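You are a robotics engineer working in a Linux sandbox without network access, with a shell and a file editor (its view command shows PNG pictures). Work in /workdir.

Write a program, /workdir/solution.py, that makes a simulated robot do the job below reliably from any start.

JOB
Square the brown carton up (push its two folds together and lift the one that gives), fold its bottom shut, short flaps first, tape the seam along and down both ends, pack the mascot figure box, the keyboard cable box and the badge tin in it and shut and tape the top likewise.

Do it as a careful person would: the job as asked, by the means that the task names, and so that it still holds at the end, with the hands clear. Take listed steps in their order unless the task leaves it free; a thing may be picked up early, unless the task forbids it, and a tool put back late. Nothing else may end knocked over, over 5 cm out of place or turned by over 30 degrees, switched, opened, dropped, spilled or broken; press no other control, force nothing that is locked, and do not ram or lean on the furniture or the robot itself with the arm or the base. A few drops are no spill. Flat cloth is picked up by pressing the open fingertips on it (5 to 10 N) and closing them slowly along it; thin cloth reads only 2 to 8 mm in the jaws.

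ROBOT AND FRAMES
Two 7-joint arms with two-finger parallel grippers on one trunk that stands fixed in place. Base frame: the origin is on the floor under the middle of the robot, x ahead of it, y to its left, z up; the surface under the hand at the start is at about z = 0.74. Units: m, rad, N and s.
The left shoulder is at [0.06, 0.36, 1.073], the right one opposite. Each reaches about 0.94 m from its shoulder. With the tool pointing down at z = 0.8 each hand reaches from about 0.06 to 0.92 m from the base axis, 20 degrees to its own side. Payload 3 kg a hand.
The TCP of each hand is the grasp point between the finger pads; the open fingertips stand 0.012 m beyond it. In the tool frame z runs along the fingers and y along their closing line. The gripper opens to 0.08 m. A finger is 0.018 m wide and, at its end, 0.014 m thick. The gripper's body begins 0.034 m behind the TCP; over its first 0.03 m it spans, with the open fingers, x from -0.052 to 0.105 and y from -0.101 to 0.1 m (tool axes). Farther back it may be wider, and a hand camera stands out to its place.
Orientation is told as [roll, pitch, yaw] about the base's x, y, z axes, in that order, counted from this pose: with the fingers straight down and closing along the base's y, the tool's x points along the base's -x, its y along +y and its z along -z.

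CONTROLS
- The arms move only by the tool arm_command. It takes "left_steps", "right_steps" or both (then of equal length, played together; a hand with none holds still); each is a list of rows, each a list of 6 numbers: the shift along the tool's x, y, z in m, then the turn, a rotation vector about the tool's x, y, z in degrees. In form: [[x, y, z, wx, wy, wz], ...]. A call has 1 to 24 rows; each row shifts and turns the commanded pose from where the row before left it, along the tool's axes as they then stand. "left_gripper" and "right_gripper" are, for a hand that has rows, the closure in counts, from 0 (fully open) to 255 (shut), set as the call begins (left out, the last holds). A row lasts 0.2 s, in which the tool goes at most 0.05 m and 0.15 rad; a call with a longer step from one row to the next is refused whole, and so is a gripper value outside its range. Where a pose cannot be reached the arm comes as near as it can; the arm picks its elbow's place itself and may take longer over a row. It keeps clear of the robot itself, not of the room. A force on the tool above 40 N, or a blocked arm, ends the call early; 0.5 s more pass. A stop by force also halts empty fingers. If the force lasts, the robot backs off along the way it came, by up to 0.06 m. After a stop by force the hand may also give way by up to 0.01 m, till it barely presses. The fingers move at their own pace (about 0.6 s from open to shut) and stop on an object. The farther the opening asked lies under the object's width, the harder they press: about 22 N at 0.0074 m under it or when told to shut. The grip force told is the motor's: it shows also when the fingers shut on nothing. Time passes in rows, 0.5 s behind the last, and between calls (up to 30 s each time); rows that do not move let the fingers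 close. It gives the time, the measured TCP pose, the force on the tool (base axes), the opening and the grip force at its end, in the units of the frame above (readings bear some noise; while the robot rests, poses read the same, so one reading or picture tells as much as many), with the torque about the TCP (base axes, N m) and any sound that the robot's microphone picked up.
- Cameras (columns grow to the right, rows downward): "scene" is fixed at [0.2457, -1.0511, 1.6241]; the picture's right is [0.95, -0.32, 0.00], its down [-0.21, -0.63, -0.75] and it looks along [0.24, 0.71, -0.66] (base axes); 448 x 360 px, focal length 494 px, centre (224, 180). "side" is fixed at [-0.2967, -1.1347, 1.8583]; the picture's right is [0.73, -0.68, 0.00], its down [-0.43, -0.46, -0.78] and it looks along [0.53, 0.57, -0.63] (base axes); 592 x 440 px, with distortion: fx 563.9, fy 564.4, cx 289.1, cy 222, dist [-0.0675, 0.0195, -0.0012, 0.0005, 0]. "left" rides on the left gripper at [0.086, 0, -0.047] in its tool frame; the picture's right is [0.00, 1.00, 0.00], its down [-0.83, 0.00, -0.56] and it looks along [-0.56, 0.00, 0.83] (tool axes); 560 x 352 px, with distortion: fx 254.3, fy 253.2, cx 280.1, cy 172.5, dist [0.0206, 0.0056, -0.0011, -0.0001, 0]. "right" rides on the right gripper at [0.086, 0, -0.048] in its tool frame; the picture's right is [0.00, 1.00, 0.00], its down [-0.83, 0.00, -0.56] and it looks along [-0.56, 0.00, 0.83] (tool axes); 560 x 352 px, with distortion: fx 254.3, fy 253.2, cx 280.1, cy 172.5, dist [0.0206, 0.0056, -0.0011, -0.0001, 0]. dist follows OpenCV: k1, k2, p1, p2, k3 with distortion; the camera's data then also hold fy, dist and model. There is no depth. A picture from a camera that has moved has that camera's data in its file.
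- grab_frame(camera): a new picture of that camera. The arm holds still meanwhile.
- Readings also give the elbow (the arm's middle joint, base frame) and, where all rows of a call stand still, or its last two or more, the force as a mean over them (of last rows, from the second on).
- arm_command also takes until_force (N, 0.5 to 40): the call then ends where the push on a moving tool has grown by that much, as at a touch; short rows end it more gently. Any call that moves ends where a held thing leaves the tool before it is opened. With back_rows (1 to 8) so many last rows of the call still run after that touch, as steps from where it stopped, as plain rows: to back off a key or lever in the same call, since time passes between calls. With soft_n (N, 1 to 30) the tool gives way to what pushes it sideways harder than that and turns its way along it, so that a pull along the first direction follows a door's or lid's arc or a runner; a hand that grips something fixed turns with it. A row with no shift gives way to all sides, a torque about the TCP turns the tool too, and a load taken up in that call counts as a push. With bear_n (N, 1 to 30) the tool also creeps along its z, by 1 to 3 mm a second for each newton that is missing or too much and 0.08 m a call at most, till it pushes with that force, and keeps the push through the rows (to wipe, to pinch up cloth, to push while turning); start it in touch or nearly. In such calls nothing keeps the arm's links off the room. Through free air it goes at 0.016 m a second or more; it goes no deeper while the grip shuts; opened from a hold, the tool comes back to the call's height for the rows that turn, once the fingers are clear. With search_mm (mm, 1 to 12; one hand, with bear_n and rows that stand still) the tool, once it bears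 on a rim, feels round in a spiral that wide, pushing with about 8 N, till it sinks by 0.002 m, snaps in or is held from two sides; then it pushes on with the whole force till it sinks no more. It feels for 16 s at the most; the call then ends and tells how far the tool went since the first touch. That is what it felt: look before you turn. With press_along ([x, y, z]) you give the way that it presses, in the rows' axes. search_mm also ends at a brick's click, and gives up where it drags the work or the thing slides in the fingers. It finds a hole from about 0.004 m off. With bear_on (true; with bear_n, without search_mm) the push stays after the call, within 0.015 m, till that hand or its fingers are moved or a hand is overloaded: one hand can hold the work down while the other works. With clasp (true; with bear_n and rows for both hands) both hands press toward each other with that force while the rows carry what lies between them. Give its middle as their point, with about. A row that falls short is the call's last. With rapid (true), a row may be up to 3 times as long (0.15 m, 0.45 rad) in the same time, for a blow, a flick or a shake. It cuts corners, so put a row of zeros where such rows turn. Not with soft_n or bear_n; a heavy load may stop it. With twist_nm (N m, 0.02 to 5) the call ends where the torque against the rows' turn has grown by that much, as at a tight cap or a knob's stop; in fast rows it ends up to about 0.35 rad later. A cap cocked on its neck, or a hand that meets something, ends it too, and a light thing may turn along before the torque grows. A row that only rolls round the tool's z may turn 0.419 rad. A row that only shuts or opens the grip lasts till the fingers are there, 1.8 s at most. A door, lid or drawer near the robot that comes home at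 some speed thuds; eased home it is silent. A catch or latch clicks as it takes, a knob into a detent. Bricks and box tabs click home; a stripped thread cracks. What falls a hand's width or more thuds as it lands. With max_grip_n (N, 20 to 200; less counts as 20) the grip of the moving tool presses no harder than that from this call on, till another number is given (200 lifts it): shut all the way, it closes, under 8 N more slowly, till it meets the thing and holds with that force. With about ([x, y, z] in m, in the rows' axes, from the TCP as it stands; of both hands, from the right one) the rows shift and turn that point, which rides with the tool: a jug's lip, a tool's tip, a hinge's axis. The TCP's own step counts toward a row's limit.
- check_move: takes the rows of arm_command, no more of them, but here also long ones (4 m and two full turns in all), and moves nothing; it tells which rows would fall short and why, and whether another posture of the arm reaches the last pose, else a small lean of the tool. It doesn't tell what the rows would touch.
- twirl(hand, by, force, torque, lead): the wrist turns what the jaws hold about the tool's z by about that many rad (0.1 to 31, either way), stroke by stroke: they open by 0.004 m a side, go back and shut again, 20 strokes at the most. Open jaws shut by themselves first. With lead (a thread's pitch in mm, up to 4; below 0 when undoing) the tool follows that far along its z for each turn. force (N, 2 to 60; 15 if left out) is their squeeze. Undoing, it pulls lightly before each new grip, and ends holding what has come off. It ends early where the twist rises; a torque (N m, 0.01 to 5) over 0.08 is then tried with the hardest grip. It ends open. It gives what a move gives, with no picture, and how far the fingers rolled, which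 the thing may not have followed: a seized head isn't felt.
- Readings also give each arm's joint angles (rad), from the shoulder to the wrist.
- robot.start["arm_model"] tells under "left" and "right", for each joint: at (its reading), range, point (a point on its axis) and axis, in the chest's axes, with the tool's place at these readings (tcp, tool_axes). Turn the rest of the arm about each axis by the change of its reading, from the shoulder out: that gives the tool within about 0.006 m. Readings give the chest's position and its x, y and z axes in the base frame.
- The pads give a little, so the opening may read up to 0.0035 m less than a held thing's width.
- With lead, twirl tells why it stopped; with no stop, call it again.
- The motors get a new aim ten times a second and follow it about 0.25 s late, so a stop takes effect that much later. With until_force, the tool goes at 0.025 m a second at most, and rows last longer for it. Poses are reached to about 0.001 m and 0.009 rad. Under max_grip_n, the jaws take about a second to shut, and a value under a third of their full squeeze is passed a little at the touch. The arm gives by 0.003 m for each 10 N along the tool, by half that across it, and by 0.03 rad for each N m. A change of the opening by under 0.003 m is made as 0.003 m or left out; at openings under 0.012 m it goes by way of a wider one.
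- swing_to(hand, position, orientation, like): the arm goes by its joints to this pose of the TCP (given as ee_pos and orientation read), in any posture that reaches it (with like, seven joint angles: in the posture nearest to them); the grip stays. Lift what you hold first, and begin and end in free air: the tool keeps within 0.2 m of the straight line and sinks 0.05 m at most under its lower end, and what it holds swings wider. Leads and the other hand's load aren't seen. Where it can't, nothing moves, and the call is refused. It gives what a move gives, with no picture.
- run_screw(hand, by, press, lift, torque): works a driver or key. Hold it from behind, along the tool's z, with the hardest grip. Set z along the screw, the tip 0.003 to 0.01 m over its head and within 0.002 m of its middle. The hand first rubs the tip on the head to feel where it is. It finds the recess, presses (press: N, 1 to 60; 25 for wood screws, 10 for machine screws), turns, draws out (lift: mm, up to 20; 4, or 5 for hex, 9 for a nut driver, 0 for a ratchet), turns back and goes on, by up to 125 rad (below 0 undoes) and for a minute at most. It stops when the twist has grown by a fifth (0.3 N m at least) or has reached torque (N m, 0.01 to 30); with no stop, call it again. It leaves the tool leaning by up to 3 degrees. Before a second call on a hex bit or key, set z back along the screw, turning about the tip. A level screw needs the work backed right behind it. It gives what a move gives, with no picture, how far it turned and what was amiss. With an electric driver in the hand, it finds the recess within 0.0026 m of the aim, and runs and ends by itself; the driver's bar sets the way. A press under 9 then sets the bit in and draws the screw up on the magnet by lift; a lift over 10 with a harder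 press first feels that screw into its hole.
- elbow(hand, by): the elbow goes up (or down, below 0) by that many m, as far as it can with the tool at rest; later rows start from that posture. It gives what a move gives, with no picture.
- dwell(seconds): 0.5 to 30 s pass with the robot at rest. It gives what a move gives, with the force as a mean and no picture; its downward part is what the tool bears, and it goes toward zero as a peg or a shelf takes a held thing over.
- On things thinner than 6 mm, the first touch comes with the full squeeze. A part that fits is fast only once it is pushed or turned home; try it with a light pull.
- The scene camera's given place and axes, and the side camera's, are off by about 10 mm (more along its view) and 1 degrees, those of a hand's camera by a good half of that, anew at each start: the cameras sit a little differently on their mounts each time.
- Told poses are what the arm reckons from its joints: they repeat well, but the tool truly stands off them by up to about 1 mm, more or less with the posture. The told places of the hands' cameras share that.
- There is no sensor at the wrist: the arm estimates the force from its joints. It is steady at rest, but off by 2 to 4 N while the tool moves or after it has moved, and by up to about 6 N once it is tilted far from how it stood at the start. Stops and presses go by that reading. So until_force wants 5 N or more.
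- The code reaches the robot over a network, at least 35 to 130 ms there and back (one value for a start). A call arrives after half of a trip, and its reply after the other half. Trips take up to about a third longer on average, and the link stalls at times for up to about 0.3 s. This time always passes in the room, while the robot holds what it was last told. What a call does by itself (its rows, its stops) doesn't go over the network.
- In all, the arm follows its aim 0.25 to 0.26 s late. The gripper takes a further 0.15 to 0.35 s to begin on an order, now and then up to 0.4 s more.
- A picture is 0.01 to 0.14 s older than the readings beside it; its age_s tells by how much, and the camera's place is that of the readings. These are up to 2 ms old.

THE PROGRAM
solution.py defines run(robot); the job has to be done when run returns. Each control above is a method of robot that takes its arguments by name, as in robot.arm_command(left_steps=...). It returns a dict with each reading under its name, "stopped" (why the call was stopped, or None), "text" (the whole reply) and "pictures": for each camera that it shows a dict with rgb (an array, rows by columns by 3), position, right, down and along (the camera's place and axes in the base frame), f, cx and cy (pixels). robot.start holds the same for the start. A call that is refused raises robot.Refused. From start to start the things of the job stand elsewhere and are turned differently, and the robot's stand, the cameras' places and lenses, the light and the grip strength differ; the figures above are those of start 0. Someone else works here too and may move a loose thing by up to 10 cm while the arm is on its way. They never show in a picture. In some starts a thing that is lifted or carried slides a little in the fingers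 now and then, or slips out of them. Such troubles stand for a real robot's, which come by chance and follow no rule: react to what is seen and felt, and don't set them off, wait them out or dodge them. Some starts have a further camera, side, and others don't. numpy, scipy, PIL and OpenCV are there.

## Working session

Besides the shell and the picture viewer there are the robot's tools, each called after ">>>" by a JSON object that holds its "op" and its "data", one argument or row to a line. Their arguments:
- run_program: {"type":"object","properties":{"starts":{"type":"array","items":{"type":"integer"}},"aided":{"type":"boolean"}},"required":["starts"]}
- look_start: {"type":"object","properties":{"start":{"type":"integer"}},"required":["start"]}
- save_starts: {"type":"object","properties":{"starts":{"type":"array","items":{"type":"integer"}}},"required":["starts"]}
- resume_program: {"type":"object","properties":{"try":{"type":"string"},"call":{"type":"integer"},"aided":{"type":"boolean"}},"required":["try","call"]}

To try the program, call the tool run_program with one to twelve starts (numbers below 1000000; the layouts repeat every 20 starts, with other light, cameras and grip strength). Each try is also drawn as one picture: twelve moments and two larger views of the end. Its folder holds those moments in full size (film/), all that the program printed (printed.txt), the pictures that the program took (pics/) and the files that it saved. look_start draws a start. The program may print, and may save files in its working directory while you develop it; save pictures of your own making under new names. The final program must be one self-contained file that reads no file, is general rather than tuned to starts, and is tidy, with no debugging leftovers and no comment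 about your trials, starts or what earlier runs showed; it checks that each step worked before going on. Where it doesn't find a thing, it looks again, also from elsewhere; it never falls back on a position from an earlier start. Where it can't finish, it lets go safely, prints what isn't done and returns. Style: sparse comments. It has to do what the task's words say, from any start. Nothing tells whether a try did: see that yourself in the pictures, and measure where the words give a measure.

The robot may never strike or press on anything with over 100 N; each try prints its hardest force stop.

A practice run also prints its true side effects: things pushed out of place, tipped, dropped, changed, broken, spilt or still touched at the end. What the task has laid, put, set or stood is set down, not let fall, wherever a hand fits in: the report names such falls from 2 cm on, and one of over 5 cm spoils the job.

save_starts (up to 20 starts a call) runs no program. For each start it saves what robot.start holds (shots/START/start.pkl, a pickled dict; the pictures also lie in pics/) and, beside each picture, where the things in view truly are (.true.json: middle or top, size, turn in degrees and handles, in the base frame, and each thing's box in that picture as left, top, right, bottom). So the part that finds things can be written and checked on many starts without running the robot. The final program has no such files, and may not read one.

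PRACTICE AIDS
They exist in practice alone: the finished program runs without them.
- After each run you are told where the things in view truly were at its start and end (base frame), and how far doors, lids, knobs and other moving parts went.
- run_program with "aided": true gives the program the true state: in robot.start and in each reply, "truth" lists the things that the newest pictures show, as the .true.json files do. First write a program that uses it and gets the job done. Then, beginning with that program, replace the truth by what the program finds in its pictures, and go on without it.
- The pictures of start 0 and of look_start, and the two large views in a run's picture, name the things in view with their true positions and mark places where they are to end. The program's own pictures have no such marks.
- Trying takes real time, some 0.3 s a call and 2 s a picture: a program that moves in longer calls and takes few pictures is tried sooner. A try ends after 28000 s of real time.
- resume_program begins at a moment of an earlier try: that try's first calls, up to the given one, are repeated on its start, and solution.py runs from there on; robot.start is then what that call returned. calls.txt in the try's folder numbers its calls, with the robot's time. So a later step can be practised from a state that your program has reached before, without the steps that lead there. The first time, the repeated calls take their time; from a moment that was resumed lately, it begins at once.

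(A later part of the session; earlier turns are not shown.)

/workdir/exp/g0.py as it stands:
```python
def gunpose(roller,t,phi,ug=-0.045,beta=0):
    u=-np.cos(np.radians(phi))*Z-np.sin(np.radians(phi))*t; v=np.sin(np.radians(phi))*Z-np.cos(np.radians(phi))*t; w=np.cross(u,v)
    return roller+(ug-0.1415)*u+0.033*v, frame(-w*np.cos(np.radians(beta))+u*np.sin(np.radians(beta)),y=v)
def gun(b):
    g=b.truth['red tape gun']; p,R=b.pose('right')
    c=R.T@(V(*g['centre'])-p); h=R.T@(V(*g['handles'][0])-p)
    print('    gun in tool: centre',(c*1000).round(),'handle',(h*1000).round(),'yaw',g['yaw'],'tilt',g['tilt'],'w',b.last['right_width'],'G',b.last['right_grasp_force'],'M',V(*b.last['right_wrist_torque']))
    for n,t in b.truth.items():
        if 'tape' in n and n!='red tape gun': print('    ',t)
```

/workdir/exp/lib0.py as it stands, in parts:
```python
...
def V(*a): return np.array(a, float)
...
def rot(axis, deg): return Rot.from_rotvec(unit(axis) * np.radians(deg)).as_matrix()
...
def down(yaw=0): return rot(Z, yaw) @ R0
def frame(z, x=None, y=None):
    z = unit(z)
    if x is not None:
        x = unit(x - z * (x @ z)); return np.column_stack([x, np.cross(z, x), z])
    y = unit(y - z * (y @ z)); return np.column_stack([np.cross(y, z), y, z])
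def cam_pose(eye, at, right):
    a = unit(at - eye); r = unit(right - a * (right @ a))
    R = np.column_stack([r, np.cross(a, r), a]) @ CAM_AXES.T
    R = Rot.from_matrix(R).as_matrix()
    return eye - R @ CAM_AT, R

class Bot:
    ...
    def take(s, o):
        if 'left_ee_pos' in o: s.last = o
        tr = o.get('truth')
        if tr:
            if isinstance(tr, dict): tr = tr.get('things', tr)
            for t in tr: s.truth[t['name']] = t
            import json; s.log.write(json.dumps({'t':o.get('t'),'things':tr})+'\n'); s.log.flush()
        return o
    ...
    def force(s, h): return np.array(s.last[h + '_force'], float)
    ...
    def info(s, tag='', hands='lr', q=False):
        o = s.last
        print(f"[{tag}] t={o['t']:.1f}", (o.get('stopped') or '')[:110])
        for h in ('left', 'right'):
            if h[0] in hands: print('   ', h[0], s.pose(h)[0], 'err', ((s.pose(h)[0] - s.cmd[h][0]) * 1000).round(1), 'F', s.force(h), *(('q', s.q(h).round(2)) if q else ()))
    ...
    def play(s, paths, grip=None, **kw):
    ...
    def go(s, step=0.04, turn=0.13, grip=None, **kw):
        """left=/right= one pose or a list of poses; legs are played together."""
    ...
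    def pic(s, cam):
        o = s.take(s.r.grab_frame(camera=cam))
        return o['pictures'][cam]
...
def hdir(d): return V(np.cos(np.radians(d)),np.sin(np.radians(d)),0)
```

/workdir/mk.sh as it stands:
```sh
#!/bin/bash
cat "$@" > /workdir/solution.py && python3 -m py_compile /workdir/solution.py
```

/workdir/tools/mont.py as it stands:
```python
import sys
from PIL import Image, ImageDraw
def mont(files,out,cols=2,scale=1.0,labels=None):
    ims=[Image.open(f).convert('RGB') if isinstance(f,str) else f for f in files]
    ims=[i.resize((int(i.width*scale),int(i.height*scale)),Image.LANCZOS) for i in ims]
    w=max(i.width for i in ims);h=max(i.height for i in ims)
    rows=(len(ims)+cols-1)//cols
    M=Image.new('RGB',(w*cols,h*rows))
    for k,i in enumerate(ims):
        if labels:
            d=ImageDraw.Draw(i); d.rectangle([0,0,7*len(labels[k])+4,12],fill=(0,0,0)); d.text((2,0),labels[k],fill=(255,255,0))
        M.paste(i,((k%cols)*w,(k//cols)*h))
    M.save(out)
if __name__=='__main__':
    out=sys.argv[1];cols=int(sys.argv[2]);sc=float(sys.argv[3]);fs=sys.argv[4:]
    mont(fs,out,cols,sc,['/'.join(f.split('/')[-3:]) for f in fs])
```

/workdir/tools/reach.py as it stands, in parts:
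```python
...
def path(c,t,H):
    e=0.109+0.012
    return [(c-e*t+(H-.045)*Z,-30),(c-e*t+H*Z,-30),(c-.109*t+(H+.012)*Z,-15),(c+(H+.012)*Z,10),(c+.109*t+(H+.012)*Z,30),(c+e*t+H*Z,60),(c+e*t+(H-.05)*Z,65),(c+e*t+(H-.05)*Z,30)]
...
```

View /workdir/v/a.png

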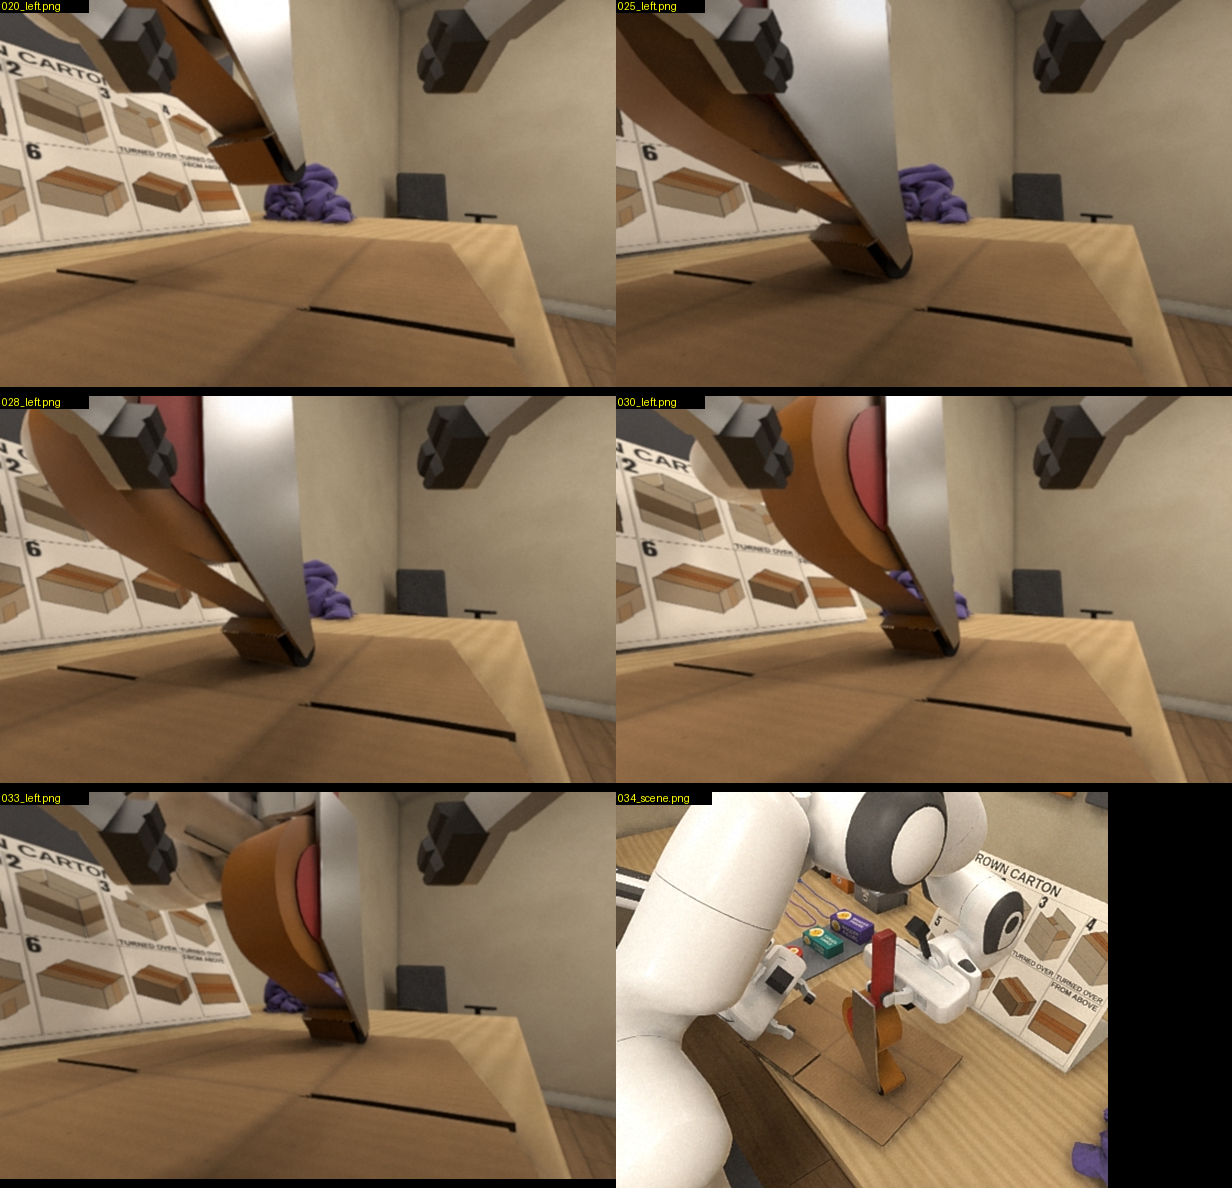

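```bash
cd /workdir
cat > exp/e8.py <<'E'
def run(robot):
    b = Bot(robot); t=-Y
    b.cmd['right']=gunpose(V(0.43,-0.21,0.82),t,0)
    b.go(left=cam_pose(V(0.25,-0.12,0.785),V(0.43,-0.25,0.80),V(0.6,0.8,0))); b.info('look','l')
    z=0.7505+0.012
    for phi,y in ((45,-0.20),(-25,-0.23),(-39,-0.27)):
        b.go(right=[gunpose(V(0.43,y,z+0.02),t,phi),gunpose(V(0.43,y,z+0.006),t,phi)],step=0.02); b.info(f'near{phi}','r')
        b.go(right=gunpose(V(0.43,y,z-0.005),t,phi),step=0.003); b.take(robot.dwell(seconds=1)); b.info(f'press','r'); b.pic('left')
        b.go(right=gunpose(V(0.43,y-0.03,z-0.005),t,phi),step=0.005); b.info(f'drag','r')
        b.go(right=gunpose(V(0.43,y-0.03,z+0.02),t,phi),step=0.005); b.info(f'up','r'); b.pic('left'); gun(b)
E
./mk.sh exp/lib0.py exp/g0.py exp/e8.py; cat > tools/last.py <<'E'
import sys,glob,os; sys.path.insert(0,'tools')
from mont import mont
from PIL import Image
# last.py n cols scale [filter] [run]
n,cols,sc=int(sys.argv[1]),int(sys.argv[2]),float(sys.argv[3]); flt=sys.argv[4] if len(sys.argv)>4 else ''
run=sorted(glob.glob('runs/'+(sys.argv[5] if len(sys.argv)>5 else '')+'*'))[-1]
fs=sorted(f for f in glob.glob(run+'/pics/*.png') if flt in os.path.basename(f))[-n:]
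ims=[Image.open(f).convert('RGB').rotate(180) if ('left' in f or 'right' in f) else Image.open(f).convert('RGB') for f in fs]
mont(ims,'v/a.png',cols,sc,[f.split('/')[-1] for f in fs])
E
```

```text
(no output)
```

>>> {"op": "resume_program", "data": {
  "try": "011_start8",
  "call": 13,
  "aided": true
}}

```text
start 8: the program ran to its end; ended at 62 s after 23 calls; force stops 1, the hardest at 41 N; side effects: prize tape gun is still touched; picture: runs/013_start8/film.png
truly, at the start (base frame, m): mascot figure box middle [0.667, 0.139, 0.767], turned -80.0 degrees; brown carton inside top [0.367, -0.13, 0.818], turned -76.0 degrees; keyboard cable box middle [0.573, 0.13, 0.762], turned -84.0 degrees; badge tin middle [0.478, 0.12, 0.761], turned -84.0 degrees; prize board middle [0.573, 0.13, 0.743], turned -84.0 degrees; brown carton back top flap middle [0.533, -0.243, 0.751], turned to 0.0 degrees (shut 90.0, open 0.0); brown carton back wall middle [0.447, -0.264, 0.751], turned to 178.0 degrees (shut 90.0, open 0.0); brown carton left top flap middle [0.485, -0.069, 0.748], turned to 0.0 degrees (shut 90.0, open 0.0); purple lead middle [0.605, 0.345, 0.743]; brown carton front top flap middle [0.496, -0.097, 0.742], turned to 0.0 degrees (shut 90.0, open 0.0); brown carton back bottom flap middle [0.361, -0.286, 0.751], turned to 0.0 degrees (shut 90.0, open 0.0); brown carton right bottom flap middle [0.372, -0.314, 0.744], turned to -0.0 degrees (shut 90.0, open 0.0); brown carton left wall middle [0.403, -0.09, 0.748], turned to 2.0 degrees (shut 90.0, open 0.0); blue lead middle [0.684, 0.345, 0.743]; red tape gun middle [0.513, -0.494, 0.769], turned 0.0 degrees; carton leaflet middle [0.805, -0.258, 0.873], turned -87.0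 degrees
truly, at the end (base frame, m): mascot figure box middle [0.667, 0.139, 0.767], turned -80.0 degrees; brown carton inside top [0.367, -0.13, 0.818], turned -76.0 degrees; keyboard cable box middle [0.573, 0.13, 0.762], turned -84.0 degrees; badge tin middle [0.478, 0.12, 0.761], turned -84.0 degrees; red tape gun middle [0.432, -0.173, 0.861], turned -91.0 degrees; brown carton left bottom flap middle [0.32, -0.11, 0.748], turned to 0.0 degrees (shut 90.0, open 0.0); brown carton front bottom flap middle [0.324, -0.141, 0.742], turned to 0.1 degrees (shut 90.0, open 0.0); brown carton left wall middle [0.403, -0.09, 0.748], turned to 2.0 degrees (shut 90.0, open 0.0); brown carton left top flap middle [0.485, -0.069, 0.748], turned to 0.0 degrees (shut 90.0, open 0.0); brown carton back bottom flap middle [0.361, -0.286, 0.751], turned to 0.0 degrees (shut 90.0, open 0.0); brown carton back wall middle [0.447, -0.264, 0.751], turned to 178.0 degrees (shut 90.0, open 0.0); brown carton back top flap middle [0.533, -0.243, 0.751], turned to 0.0 degrees (shut 90.0, open 0.0); brown carton right bottom flap middle [0.372, -0.314, 0.744], turned to 0.1 degrees (shut 90.0, open 0.0); prize board middle [0.573, 0.13, 0.743], turned -84.0 degrees; carton leaflet middle [0.805, -0.258, 0.873], turned -87.0 degrees
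truly, parts that move: brown carton back top flap turns from 90 (shut) to 0 (open) degrees: 0 at the start, 0 to 0 on the way, 0 at the end; brown carton back wall turns from 90 (shut) to 0 (open) degrees: 178 at the start, 178 to 178 on the way, 178 at the end; brown carton left top flap turns from 90 (shut) to 0 (open) degrees: 0 at the start, 0 to 0 on the way, 0 at the end; brown carton front top flap turns from 90 (shut) to 0 (open) degrees: 0 at the start, 0 to 0 on the way, 0 at the end; brown carton back bottom flap turns from 90 (shut) to 0 (open) degrees: 0 at the start, 0 to 0 on the way, 0 at the end; brown carton right bottom flap turns from 90 (shut) to 0 (open) degrees: -0 at the start, -0 to 0.1 on the way, 0.1 at the end; brown carton left wall turns from 90 (shut) to 0 (open) degrees: 2 at the start, 2 to 2 on the way, 2 at the end; brown carton left bottom flap turns from 90 (shut) to 0 (open) degrees: 0 at the start, 0 to 0 on the way, 0 at the end
[look] t=26.6 
    l [ 0.3515 -0.1337  0.8502] err [33.  35.7 15.1] F [-1.1 -1.9 -1.8]
[near45] t=29.0 
    r [ 0.4295 -0.3087  0.9242] err [-0.5 -0.2  0.5] F [ 0.2  1.8 -3.8]
[press] t=32.1 
    r [ 0.4296 -0.3083  0.916 ] err [-0.4  0.2  3.3] F [2.3 2.4 7.9]
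[drag] t=34.3 
    r [ 0.4299 -0.3375  0.9152] err [-0.1  1.   2.5] F [2.9 4.5 5.8]
[up] t=36.1 
    r [ 0.4293 -0.3383  0.9378] err [-0.7  0.2  0.1] F [ 0.4  3.  -4.1]
    gun in tool: centre [-45.  17.  -2.] handle [48.  0. -3.] yaw 90.0 tilt 90 w 0.0218 G 38.2 M [-0.6  -0.11  0.22]
[near-25] t=38.2 stopped in row 7 (right hand): the force on the tool passed its limit at 41 N (the readings are from after the
    r [ 0.4302 -0.2373  0.9517] err [0. 0. 0.] F [0.3 4.4 3.4]
[press] t=49.3 
    r [ 0.4305 -0.1225  0.9107] err [ 0.5 -1.2 -1.9] F [2.1 1.3 0.1]
[drag] t=51.3 
    r [ 0.4303 -0.1534  0.9113] err [ 0.3 -2.1 -1.3] F [ 0.5  4.7 -0.2]
[up] t=53.1 
    r [ 0.4309 -0.1525  0.9365] err [ 0.9 -1.2 -1.1] F [ 1.5  2.5 -5.6]
    gun in tool: centre [-43.  17.  -1.] handle [50.  0. -2.] yaw -92.0 tilt 91 w 0.0218 G 38.2 M [-0.32  0.06  0.2 ]
[near-39] t=54.6 
    r [ 0.4309 -0.1288  0.891 ] err [ 0.9 -1.8 -1.7] F [ 2.1  3.  -1.9]
[press] t=57.7 
    r [ 0.4305 -0.1285  0.8842] err [ 0.5 -1.5  2.5] F [1.7 2.8 9.9]
[drag] t=59.9 
    r [ 0.43   -0.1579  0.8842] err [ 0.  -0.9  2.5] F [0.9 4.7 8.3]
[up] t=61.7 
    r [ 0.4303 -0.159   0.9056] err [ 0.3 -2.  -1.1] F [-1.2  2.5 -5.8]
    gun in tool: centre [-43.  18.  -1.] handle [51.  1. -2.] yaw -91.0 tilt 91 w 0.0218 G 37.6 M [-0.23 -0.05  0.1 ]
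```

```bash
cd /workdir && python3 tools/last.py 6 2 1
```

```text
(no output)
```

View /workdir/v/a.png

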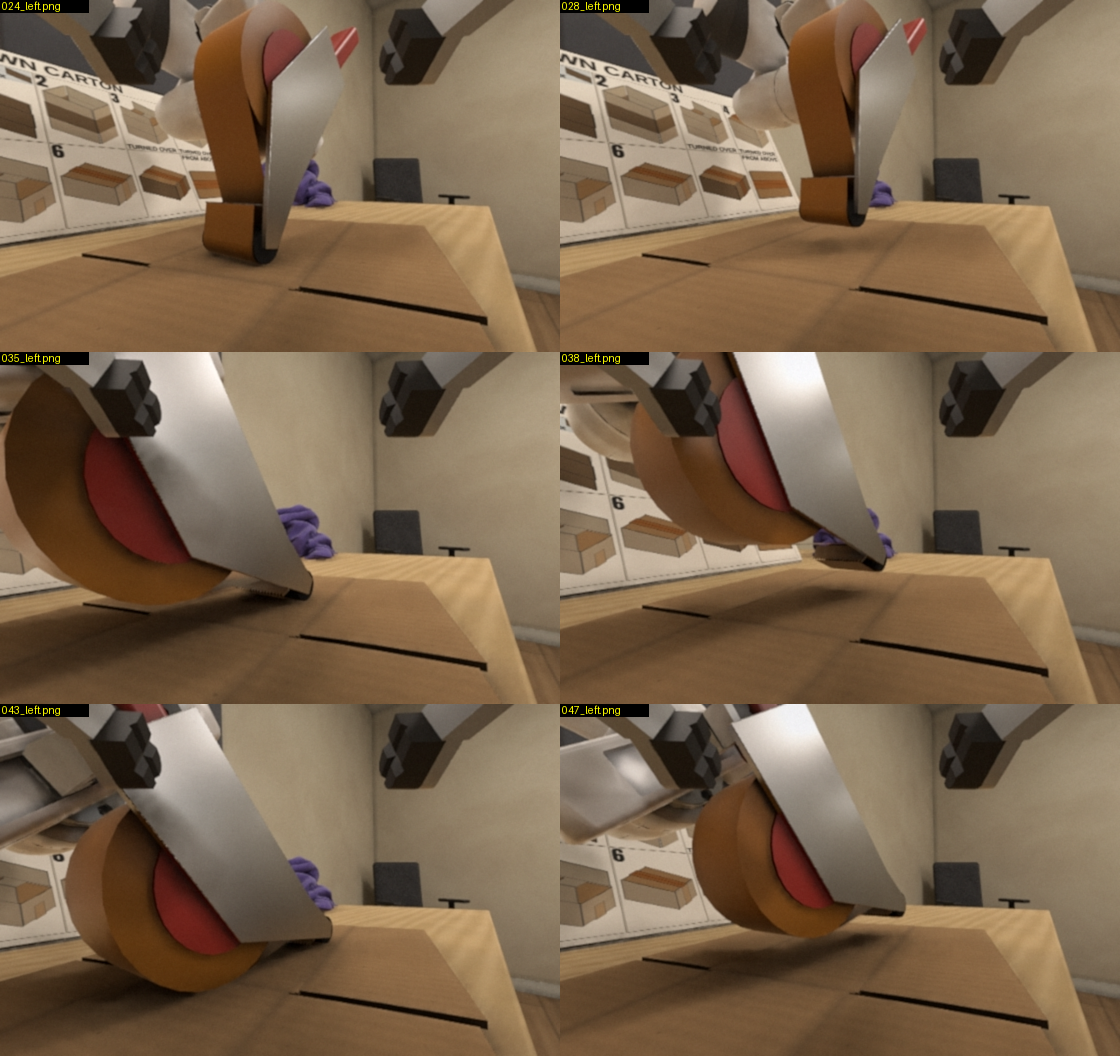

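```bash
cd /workdir && cat >> exp/g0.py <<'E'
class Gun:
    def __init__(s,b,r,psi,phi): s.b=b; s.st=np.r_[r,psi,phi]
    def pose(s,x): return gunpose(x[:3],hdir(x[3]),x[4])
    def to(s,*keys,step=0.02,**kw):
        P=[]
        for k in keys:
            k=np.array([s.st[i] if k[i] is None else k[i] for i in range(5)],float); d=np.abs(k-s.st)
            n=int(np.ceil(max(np.linalg.norm(d[:3])/step,d[3]/6,d[4]/6,1)))
            P+=[s.pose(s.st+(k-s.st)*i/n) for i in range(1,n+1)]; s.st=k
        return s.b.play({'right':P},**kw)
E
cat > exp/e8.py <<'E'
def run(robot):
    b = Bot(robot); N=None
    b.cmd['right']=gunpose(V(0.43,-0.21,0.82),-Y,0); g=Gun(b,V(0.43,-0.21,0.82),270,0)
    b.go(left=cam_pose(V(0.27,-0.08,0.80),V(0.43,-0.25,0.80),V(0.7,0.7,0)))
    z=0.7645
    g.to((N,-0.25,z+0.03,N,-34),(N,N,z+0.004,N,N)); g.to((N,N,z-0.004,N,N),step=0.003); b.info('press34','r'); b.pic('left')
    g.to((N,-0.29,N,N,N),step=0.005); b.info('drag','r'); g.to((N,N,z+0.02,N,-10),step=0.005); b.pic('left')
    z=0.752
    g.to((0.45,-0.44,0.79,N,-15),(N,N,z+0.004,N,N)); g.to((N,N,z-0.005,N,N),step=0.003); b.info('table','r')
    g.to((N,-0.49,N,N,N),step=0.005); b.info('drag','r'); g.to((N,N,z+0.02,N,N),step=0.005); b.pic('side')
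    b.go(left=(V(0.35,0.35,1.0),down(0)))
    z=0.762; c=V(0.403,-0.09,0); bb=hdir(14)
    g.to((0.42,-0.25,0.80,270,0),(c[0],c[1],0.79,374,0),(N,N,z+0.004,N,N),step=0.03); b.info('wall','r',q=True)
    g.to((N,N,z-0.005,N,N),step=0.003); b.info('press','r')
    c=c+0.08*bb; g.to((c[0],c[1],N,N,N),step=0.005); b.info('drag','r'); g.to((N,N,z+0.02,N,N),step=0.005); b.info('up','r'); b.pic('side'); b.pic('scene'); gun(b)
E
./mk.sh exp/lib0.py exp/g0.py exp/e8.py
```

```text
(no output)
```

>>> {"op": "resume_program", "data": {
  "try": "011_start8",
  "call": 13,
  "aided": true
}}

```text
start 8: the program ran to its end; ended at 62 s after 20 calls; force stops 0; side effects: prize tape gun is still touched; picture: runs/014_start8/film.png
truly, at the start (base frame, m): mascot figure box middle [0.667, 0.139, 0.767], turned -80.0 degrees; brown carton inside top [0.367, -0.13, 0.818], turned -76.0 degrees; keyboard cable box middle [0.573, 0.13, 0.762], turned -84.0 degrees; badge tin middle [0.478, 0.12, 0.761], turned -84.0 degrees; prize board middle [0.573, 0.13, 0.743], turned -84.0 degrees; brown carton back top flap middle [0.533, -0.243, 0.751], turned to 0.0 degrees (shut 90.0, open 0.0); brown carton back wall middle [0.447, -0.264, 0.751], turned to 178.0 degrees (shut 90.0, open 0.0); brown carton left top flap middle [0.485, -0.069, 0.748], turned to 0.0 degrees (shut 90.0, open 0.0); purple lead middle [0.605, 0.345, 0.743]; brown carton front top flap middle [0.496, -0.097, 0.742], turned to 0.0 degrees (shut 90.0, open 0.0); brown carton back bottom flap middle [0.361, -0.286, 0.751], turned to 0.0 degrees (shut 90.0, open 0.0); brown carton right bottom flap middle [0.372, -0.314, 0.744], turned to -0.0 degrees (shut 90.0, open 0.0); brown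 carton left wall middle [0.403, -0.09, 0.748], turned to 2.0 degrees (shut 90.0, open 0.0); blue lead middle [0.684, 0.345, 0.743]; red tape gun middle [0.513, -0.494, 0.769], turned 0.0 degrees; carton leaflet middle [0.805, -0.258, 0.873], turned -87.0 degrees
truly, at the end (base frame, m): mascot figure box middle [0.667, 0.139, 0.767], turned -80.0 degrees; brown carton inside top [0.367, -0.13, 0.818], turned -76.0 degrees; keyboard cable box middle [0.573, 0.13, 0.762], turned -84.0 degrees; badge tin middle [0.478, 0.12, 0.761], turned -84.0 degrees; red tape gun middle [0.432, -0.08, 0.922], turned -53.0 degrees; brown carton left top flap middle [0.485, -0.069, 0.748], turned to 0.4 degrees (shut 90.0, open 0.0); brown carton left wall middle [0.403, -0.09, 0.748], turned to 2.0 degrees (shut 90.0, open 0.0); brown carton front top flap middle [0.496, -0.097, 0.742], turned to -0.0 degrees (shut 90.0, open 0.0); brown carton left bottom flap middle [0.321, -0.11, 0.748], turned to 0.0 degrees (shut 90.0, open 0.0); brown carton front bottom flap middle [0.324, -0.141, 0.742], turned to 0.0 degrees (shut 90.0, open 0.0); brown carton back top flap middle [0.533, -0.243, 0.751], turned to 0.0 degrees (shut 90.0, open 0.0); brown carton back wall middle [0.447, -0.264, 0.751], turned to 178.0 degrees (shut 90.0, open 0.0); brown carton back bottom flap middle [0.361, -0.286, 0.751], turned to 0.0 degrees (shut 90.0, open 0.0); prize board middle [0.573, 0.13, 0.743], turned -84.0 degrees; brown carton right bottom flap middle [0.372, -0.314, 0.744], turned to 0.0 degrees (shut 90.0, open 0.0); carton leaflet middle [0.805, -0.258, 0.873], turned -87.0 degrees
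truly, parts that move: brown carton back top flap turns from 90 (shut) to 0 (open) degrees: 0 at the start, 0 to 0 on the way, 0 at the end; brown carton back wall turns from 90 (shut) to 0 (open) degrees: 178 at the start, 178 to 178 on the way, 178 at the end; brown carton left top flap turns from 90 (shut) to 0 (open) degrees: 0 at the start, 0 to 0.4 on the way, 0.4 at the end; brown carton front top flap turns from 90 (shut) to 0 (open) degrees: 0 at the start, 0 to 0 on the way, -0 at the end; brown carton back bottom flap turns from 90 (shut) to 0 (open) degrees: 0 at the start, 0 to 0 on the way, 0 at the end; brown carton right bottom flap turns from 90 (shut) to 0 (open) degrees: -0 at the start, -0 to -0 on the way, 0 at the end; brown carton left wall turns from 90 (shut) to 0 (open) degrees: 2 at the start, 2 to 2 on the way, 2 at the end; brown carton left bottom flap turns from 90 (shut) to 0 (open) degrees: 0 at the start, 0 to 0 on the way, 0 at the end
[press34] t=30.2 
    r [ 0.43   -0.1179  0.8979] err [0.  0.5 1.2] F [3.3 4.7 1.8]
[drag] t=32.6 
    r [ 0.4297 -0.1581  0.8972] err [-0.3  0.3  0.5] F [ 1.3  4.8 -0.1]
[table] t=38.4 
    r [ 0.4501 -0.3591  0.9218] err [0.1 0.8 3.2] F [-0.3  4.  11.7]
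[drag] t=41.1 
    r [ 0.4501 -0.4096  0.9214] err [0.1 0.3 2.8] F [0.3 4.9 7.3]
[wall] t=54.6 
    r [ 0.3712 -0.0971  0.9515] err [ 0.2  0.9 -1. ] F [ 0.8  1.9 -4.3] q [ 0.57  0.61  0.58  2.01 -0.93  2.2  -0.25]
[press] t=56.0 
    r [ 0.3707 -0.0969  0.9481] err [-0.3  1.1  4.6] F [-0.5  3.  13.3]
[drag] t=59.8 
    r [ 0.4489 -0.0779  0.9477] err [0.3 0.7 4.2] F [-1.8  1.6 10.4]
[up] t=61.7 
    r [ 0.449  -0.0784  0.9674] err [ 0.4  0.2 -1.1] F [-0.5  2.8 -6.6]
    gun in tool: centre [-45.  17.  -2.] handle [49.  0. -3.] yaw -54.0 tilt 90 w 0.0218 G 37.5 M [-0.21 -0.06 -0.16]
```

```bash
cd /workdir && python3 tools/last.py 5 2 1
```

```text
(no output)
```

View /workdir/v/a.png

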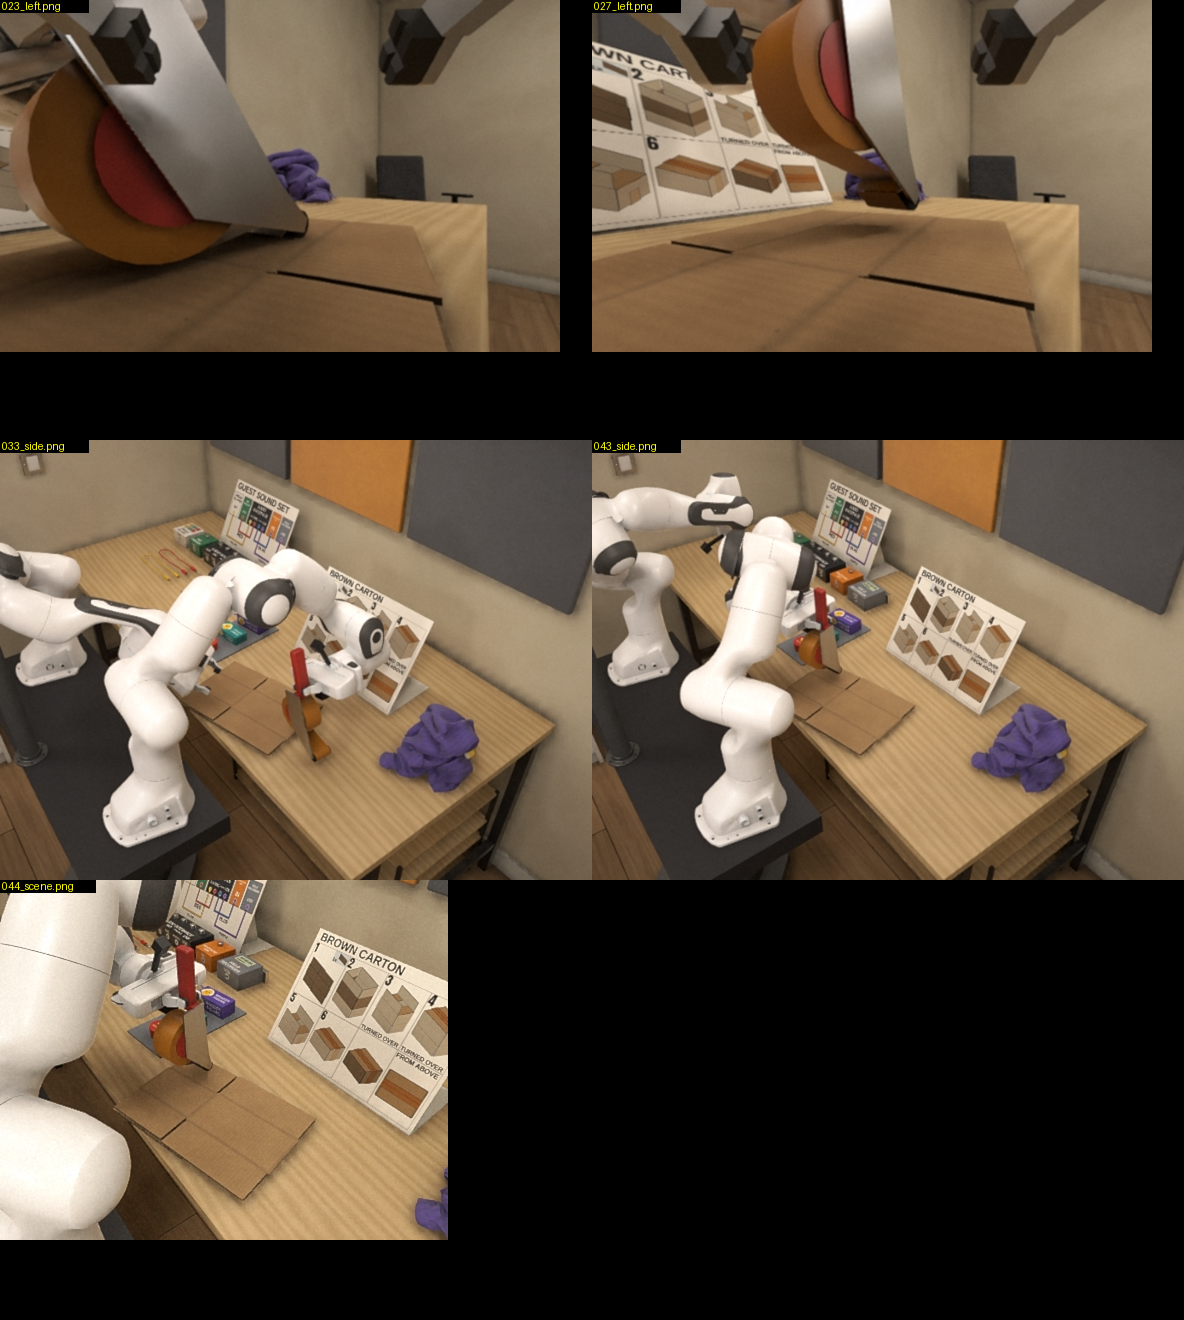

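```bash
cd /workdir
cat > exp/e9.py <<'E'
def run(robot):
    b = Bot(robot)
    t=b.truth['brown carton inside']; a=hdir(t['yaw']); bb=np.cross(Z,a)
    c=V(*t['top'])+0.045*bb; c[2]=0.7433
    B0=c+0.105*a
    def state(al,rho,tl,tr,pre,sh):
        B=B0+sh*a
        L=B+0.21*(-np.cos(np.radians(rho))*a+np.sin(np.radians(rho))*Z)
        R=B+0.15*(np.cos(np.radians(al-rho))*a+np.sin(np.radians(al-rho))*Z)
        RL=rot(bb,-tl)@frame(-Z,x=-a); RR=rot(bb,tr)@frame(-Z,x=a)
        r=0.0033*min(1,al/60)
        return (L+RL@V(0.009,0,-0.010)+(pre-r)*a,RL),(R+RR@V(0.009,0,-0.0098)-(pre-r)*a,RR)
    def rep(tag):
        T=b.truth; C=T.get('brown carton'); s=''
        if C:
            f=-np.cos(np.radians(C['tilt']))*a+np.sin(np.radians(C['tilt']))*Z; L=V(*C['centre'])+0.105*f; al=T['brown carton left wall']['now']; sg=np.radians(al-C['tilt'])
            B=L-0.21*f; R=B+0.15*(np.cos(sg)*a+np.sin(sg)*Z)
            s=f"al {al:.0f} rho {C['tilt']} yaw {C['yaw']} dB {((B-B0)@a*1000):.0f},{(B-B0)[2]*1000:.0f} "+' '.join(str((b.pose(h)[1].T@(P-b.pose(h)[0])*1000).round()) for h,P in(('left',L),('right',R)))
        print(tag,s,b.force('left'),b.force('right'),(b.last['stopped'] or '')[:60])
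    def path(k0,k1,n):
        S=[state(*(np.array(k0)+(np.array(k1)-k0)*x)) for x in np.linspace(0,1,n+1)[1:]]
        b.play({'left':[s[0] for s in S],'right':[s[1] for s in S]}); rep(k1[0]); return k1
    l,r=state(2,0,0,4,-0.012,0)
    b.go(left=(l[0]+0.12*Z,l[1]),right=(r[0]+0.12*Z,r[1]),grip={'left':100,'right':100})
    b.go(left=l,right=r,step=0.02); b.pic('side')
    k=[2,0,0,4,.005,0]; l,r=state(*k); b.go(left=l,right=r,step=0.004)
    for k1,n in (([10,0,0,4,.005,0],8),([40,0,0,0,.002,0],8),([60,12,3,0,.001,0],5),([90,32,12,0,0,0],6),([128,54,27,8,0,0],8),([150,64,40,20,0,0],6),([165,68,50,28,0,0],6)):
        k=path(k,k1,n)
    b.pic('side'); b.pic('scene')
    for k1,n in (([150,64,40,20,0,0],5),([120,45,30,5,0,0],6),([102,25,30,0,0,0],6),([95,14,33,0,0,0],5)):
        k=path(k,k1,n)
    b.go(right=(b.cmd['right'][0]+0.03*a,None),step=0.01); rep('right off')
    b.go(left=(b.cmd['left'][0]-0.025*Z-0.012*a,None),step=0.005); rep('down')
    b.go(left=(b.cmd['left'][0]-0.03*a+0.01*Z,None),step=0.005); b.pic('side'); rep('off')
E
./mk.sh exp/lib0.py exp/e9.py
```

```text
(no output)
```

>>> {"op": "run_program", "data": {
  "starts": [8],
  "aided": true
}}

```text
start 8: the program ran to its end; ended at 34 s after 21 calls; force stops 0; side effects: none; picture: runs/015_start8/film.png
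truly, at the start (base frame, m): mascot figure box middle [0.667, 0.139, 0.767], turned -80.0 degrees; brown carton inside top [0.367, -0.13, 0.818], turned -76.0 degrees; keyboard cable box middle [0.573, 0.13, 0.762], turned -84.0 degrees; badge tin middle [0.478, 0.12, 0.761], turned -84.0 degrees; prize board middle [0.573, 0.13, 0.743], turned -84.0 degrees; brown carton back top flap middle [0.533, -0.243, 0.751], turned to 0.0 degrees (shut 90.0, open 0.0); brown carton back wall middle [0.447, -0.264, 0.751], turned to 178.0 degrees (shut 90.0, open 0.0); brown carton left top flap middle [0.485, -0.069, 0.748], turned to 0.0 degrees (shut 90.0, open 0.0); purple lead middle [0.605, 0.345, 0.743]; brown carton front top flap middle [0.496, -0.097, 0.742], turned to 0.0 degrees (shut 90.0, open 0.0); brown carton back bottom flap middle [0.361, -0.286, 0.751], turned to 0.0 degrees (shut 90.0, open 0.0); brown carton right bottom flap middle [0.372, -0.314, 0.744], turned to -0.0 degrees (shut 90.0, open 0.0); brown carton left wall middle [0.403, -0.09, 0.748], turned to 2.0 degrees (shut 90.0, open 0.0); blue lead middle [0.684, 0.345, 0.743]; red tape gun middle [0.513, -0.494, 0.769], turned 0.0 degrees; carton leaflet middle [0.805, -0.258, 0.873], turned -87.0 degrees
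truly, at the end (base frame, m): mascot figure box middle [0.667, 0.139, 0.767], turned -80.0 degrees; brown carton inside top [0.368, -0.135, 0.818], turned -76.0 degrees; keyboard cable box middle [0.573, 0.13, 0.762], turned -84.0 degrees; badge tin middle [0.478, 0.12, 0.761], turned -84.0 degrees; brown carton left wall middle [0.404, -0.095, 0.748], turned to 2.0 degrees (shut 90.0, open 0.0); brown carton back wall middle [0.448, -0.27, 0.751], turned to 178.0 degrees (shut 90.0, open 0.0); brown carton left top flap middle [0.486, -0.074, 0.748], turned to 0.0 degrees (shut 90.0, open 0.0); brown carton left bottom flap middle [0.322, -0.115, 0.748], turned to 0.0 degrees (shut 90.0, open 0.0); brown carton back top flap middle [0.534, -0.248, 0.751], turned to 0.0 degrees (shut 90.0, open 0.0); brown carton back bottom flap middle [0.361, -0.291, 0.751], turned to 0.0 degrees (shut 90.0, open 0.0); brown carton right top flap middle [0.537, -0.278, 0.744], turned to -0.0 degrees (shut 90.0, open 0.0); brown carton right bottom flap middle [0.372, -0.319, 0.744], turned to -0.0 degrees (shut 90.0, open 0.0); brown carton front top flap middle [0.497, -0.103, 0.742], turned to 0.0 degrees (shut 90.0, open 0.0); brown carton front bottom flap middle [0.325, -0.146, 0.742], turned to 0.0 degrees (shut 90.0, open 0.0); prize board middle [0.573, 0.13, 0.743], turned -84.0 degrees; red tape gun middle [0.513, -0.494, 0.769], turned 0.0 degrees
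truly, parts that move: brown carton back top flap turns from 90 (shut) to 0 (open) degrees: 0 at the start, 0 to 0 on the way, 0 at the end; brown carton back wall turns from 90 (shut) to 0 (open) degrees: 178 at the start, 178 to 178 on the way, 178 at the end; brown carton left top flap turns from 90 (shut) to 0 (open) degrees: 0 at the start, 0 to 0 on the way, 0 at the end; brown carton front top flap turns from 90 (shut) to 0 (open) degrees: 0 at the start, 0 to 0 on the way, 0 at the end; brown carton back bottom flap turns from 90 (shut) to 0 (open) degrees: 0 at the start, 0 to 0 on the way, 0 at the end; brown carton right bottom flap turns from 90 (shut) to 0 (open) degrees: -0 at the start, -0 to -0 on the way, -0 at the end; brown carton left wall turns from 90 (shut) to 0 (open) degrees: 2 at the start, 2 to 2 on the way, 2 at the end; brown carton left bottom flap turns from 90 (shut) to 0 (open) degrees: 0 at the start, 0 to 0 on the way, 0 at the end
10  [-2.2 -0.9 -0.3] [ 2.2  0.2 -3.2] 
40  [-0.5 -1.8  0.5] [ 1.1  0.2 -1.5] 
60  [-3.7 -0.5  0.8] [-0.7  1.8 -0.8] 
90  [-1.  -1.1 -1.3] [ 2.2 -0.3 -1.3] 
128  [-1.2 -0.9 -1.3] [ 2.5 -0.6  0. ] 
150  [-2.1  0.  -0.1] [-0.8  0.7 -2.5] 
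165  [-1.3  0.3  0.1] [ 0.9  0.  -0.9] 
150  [-1.1 -1.5 -1.9] [ 0.5  0.  -1.2] 
120  [-0.4 -0.8 -0.3] [0.3 0.8 0.2] 
102  [-1.  -0.9 -1.9] [ 0.   1.4 -2.2] 
95  [-1.8 -1.9 -0.5] [ 2.   1.8 -0.1] 
right off  [-1.9 -1.4 -0.1] [ 1.   2.  -1.4] 
down  [-1.2 -0.9 -0.2] [ 0.9  2.  -1.5] 
off  [-2.  -0.8  0. ] [ 1.   2.4 -1.4]
```

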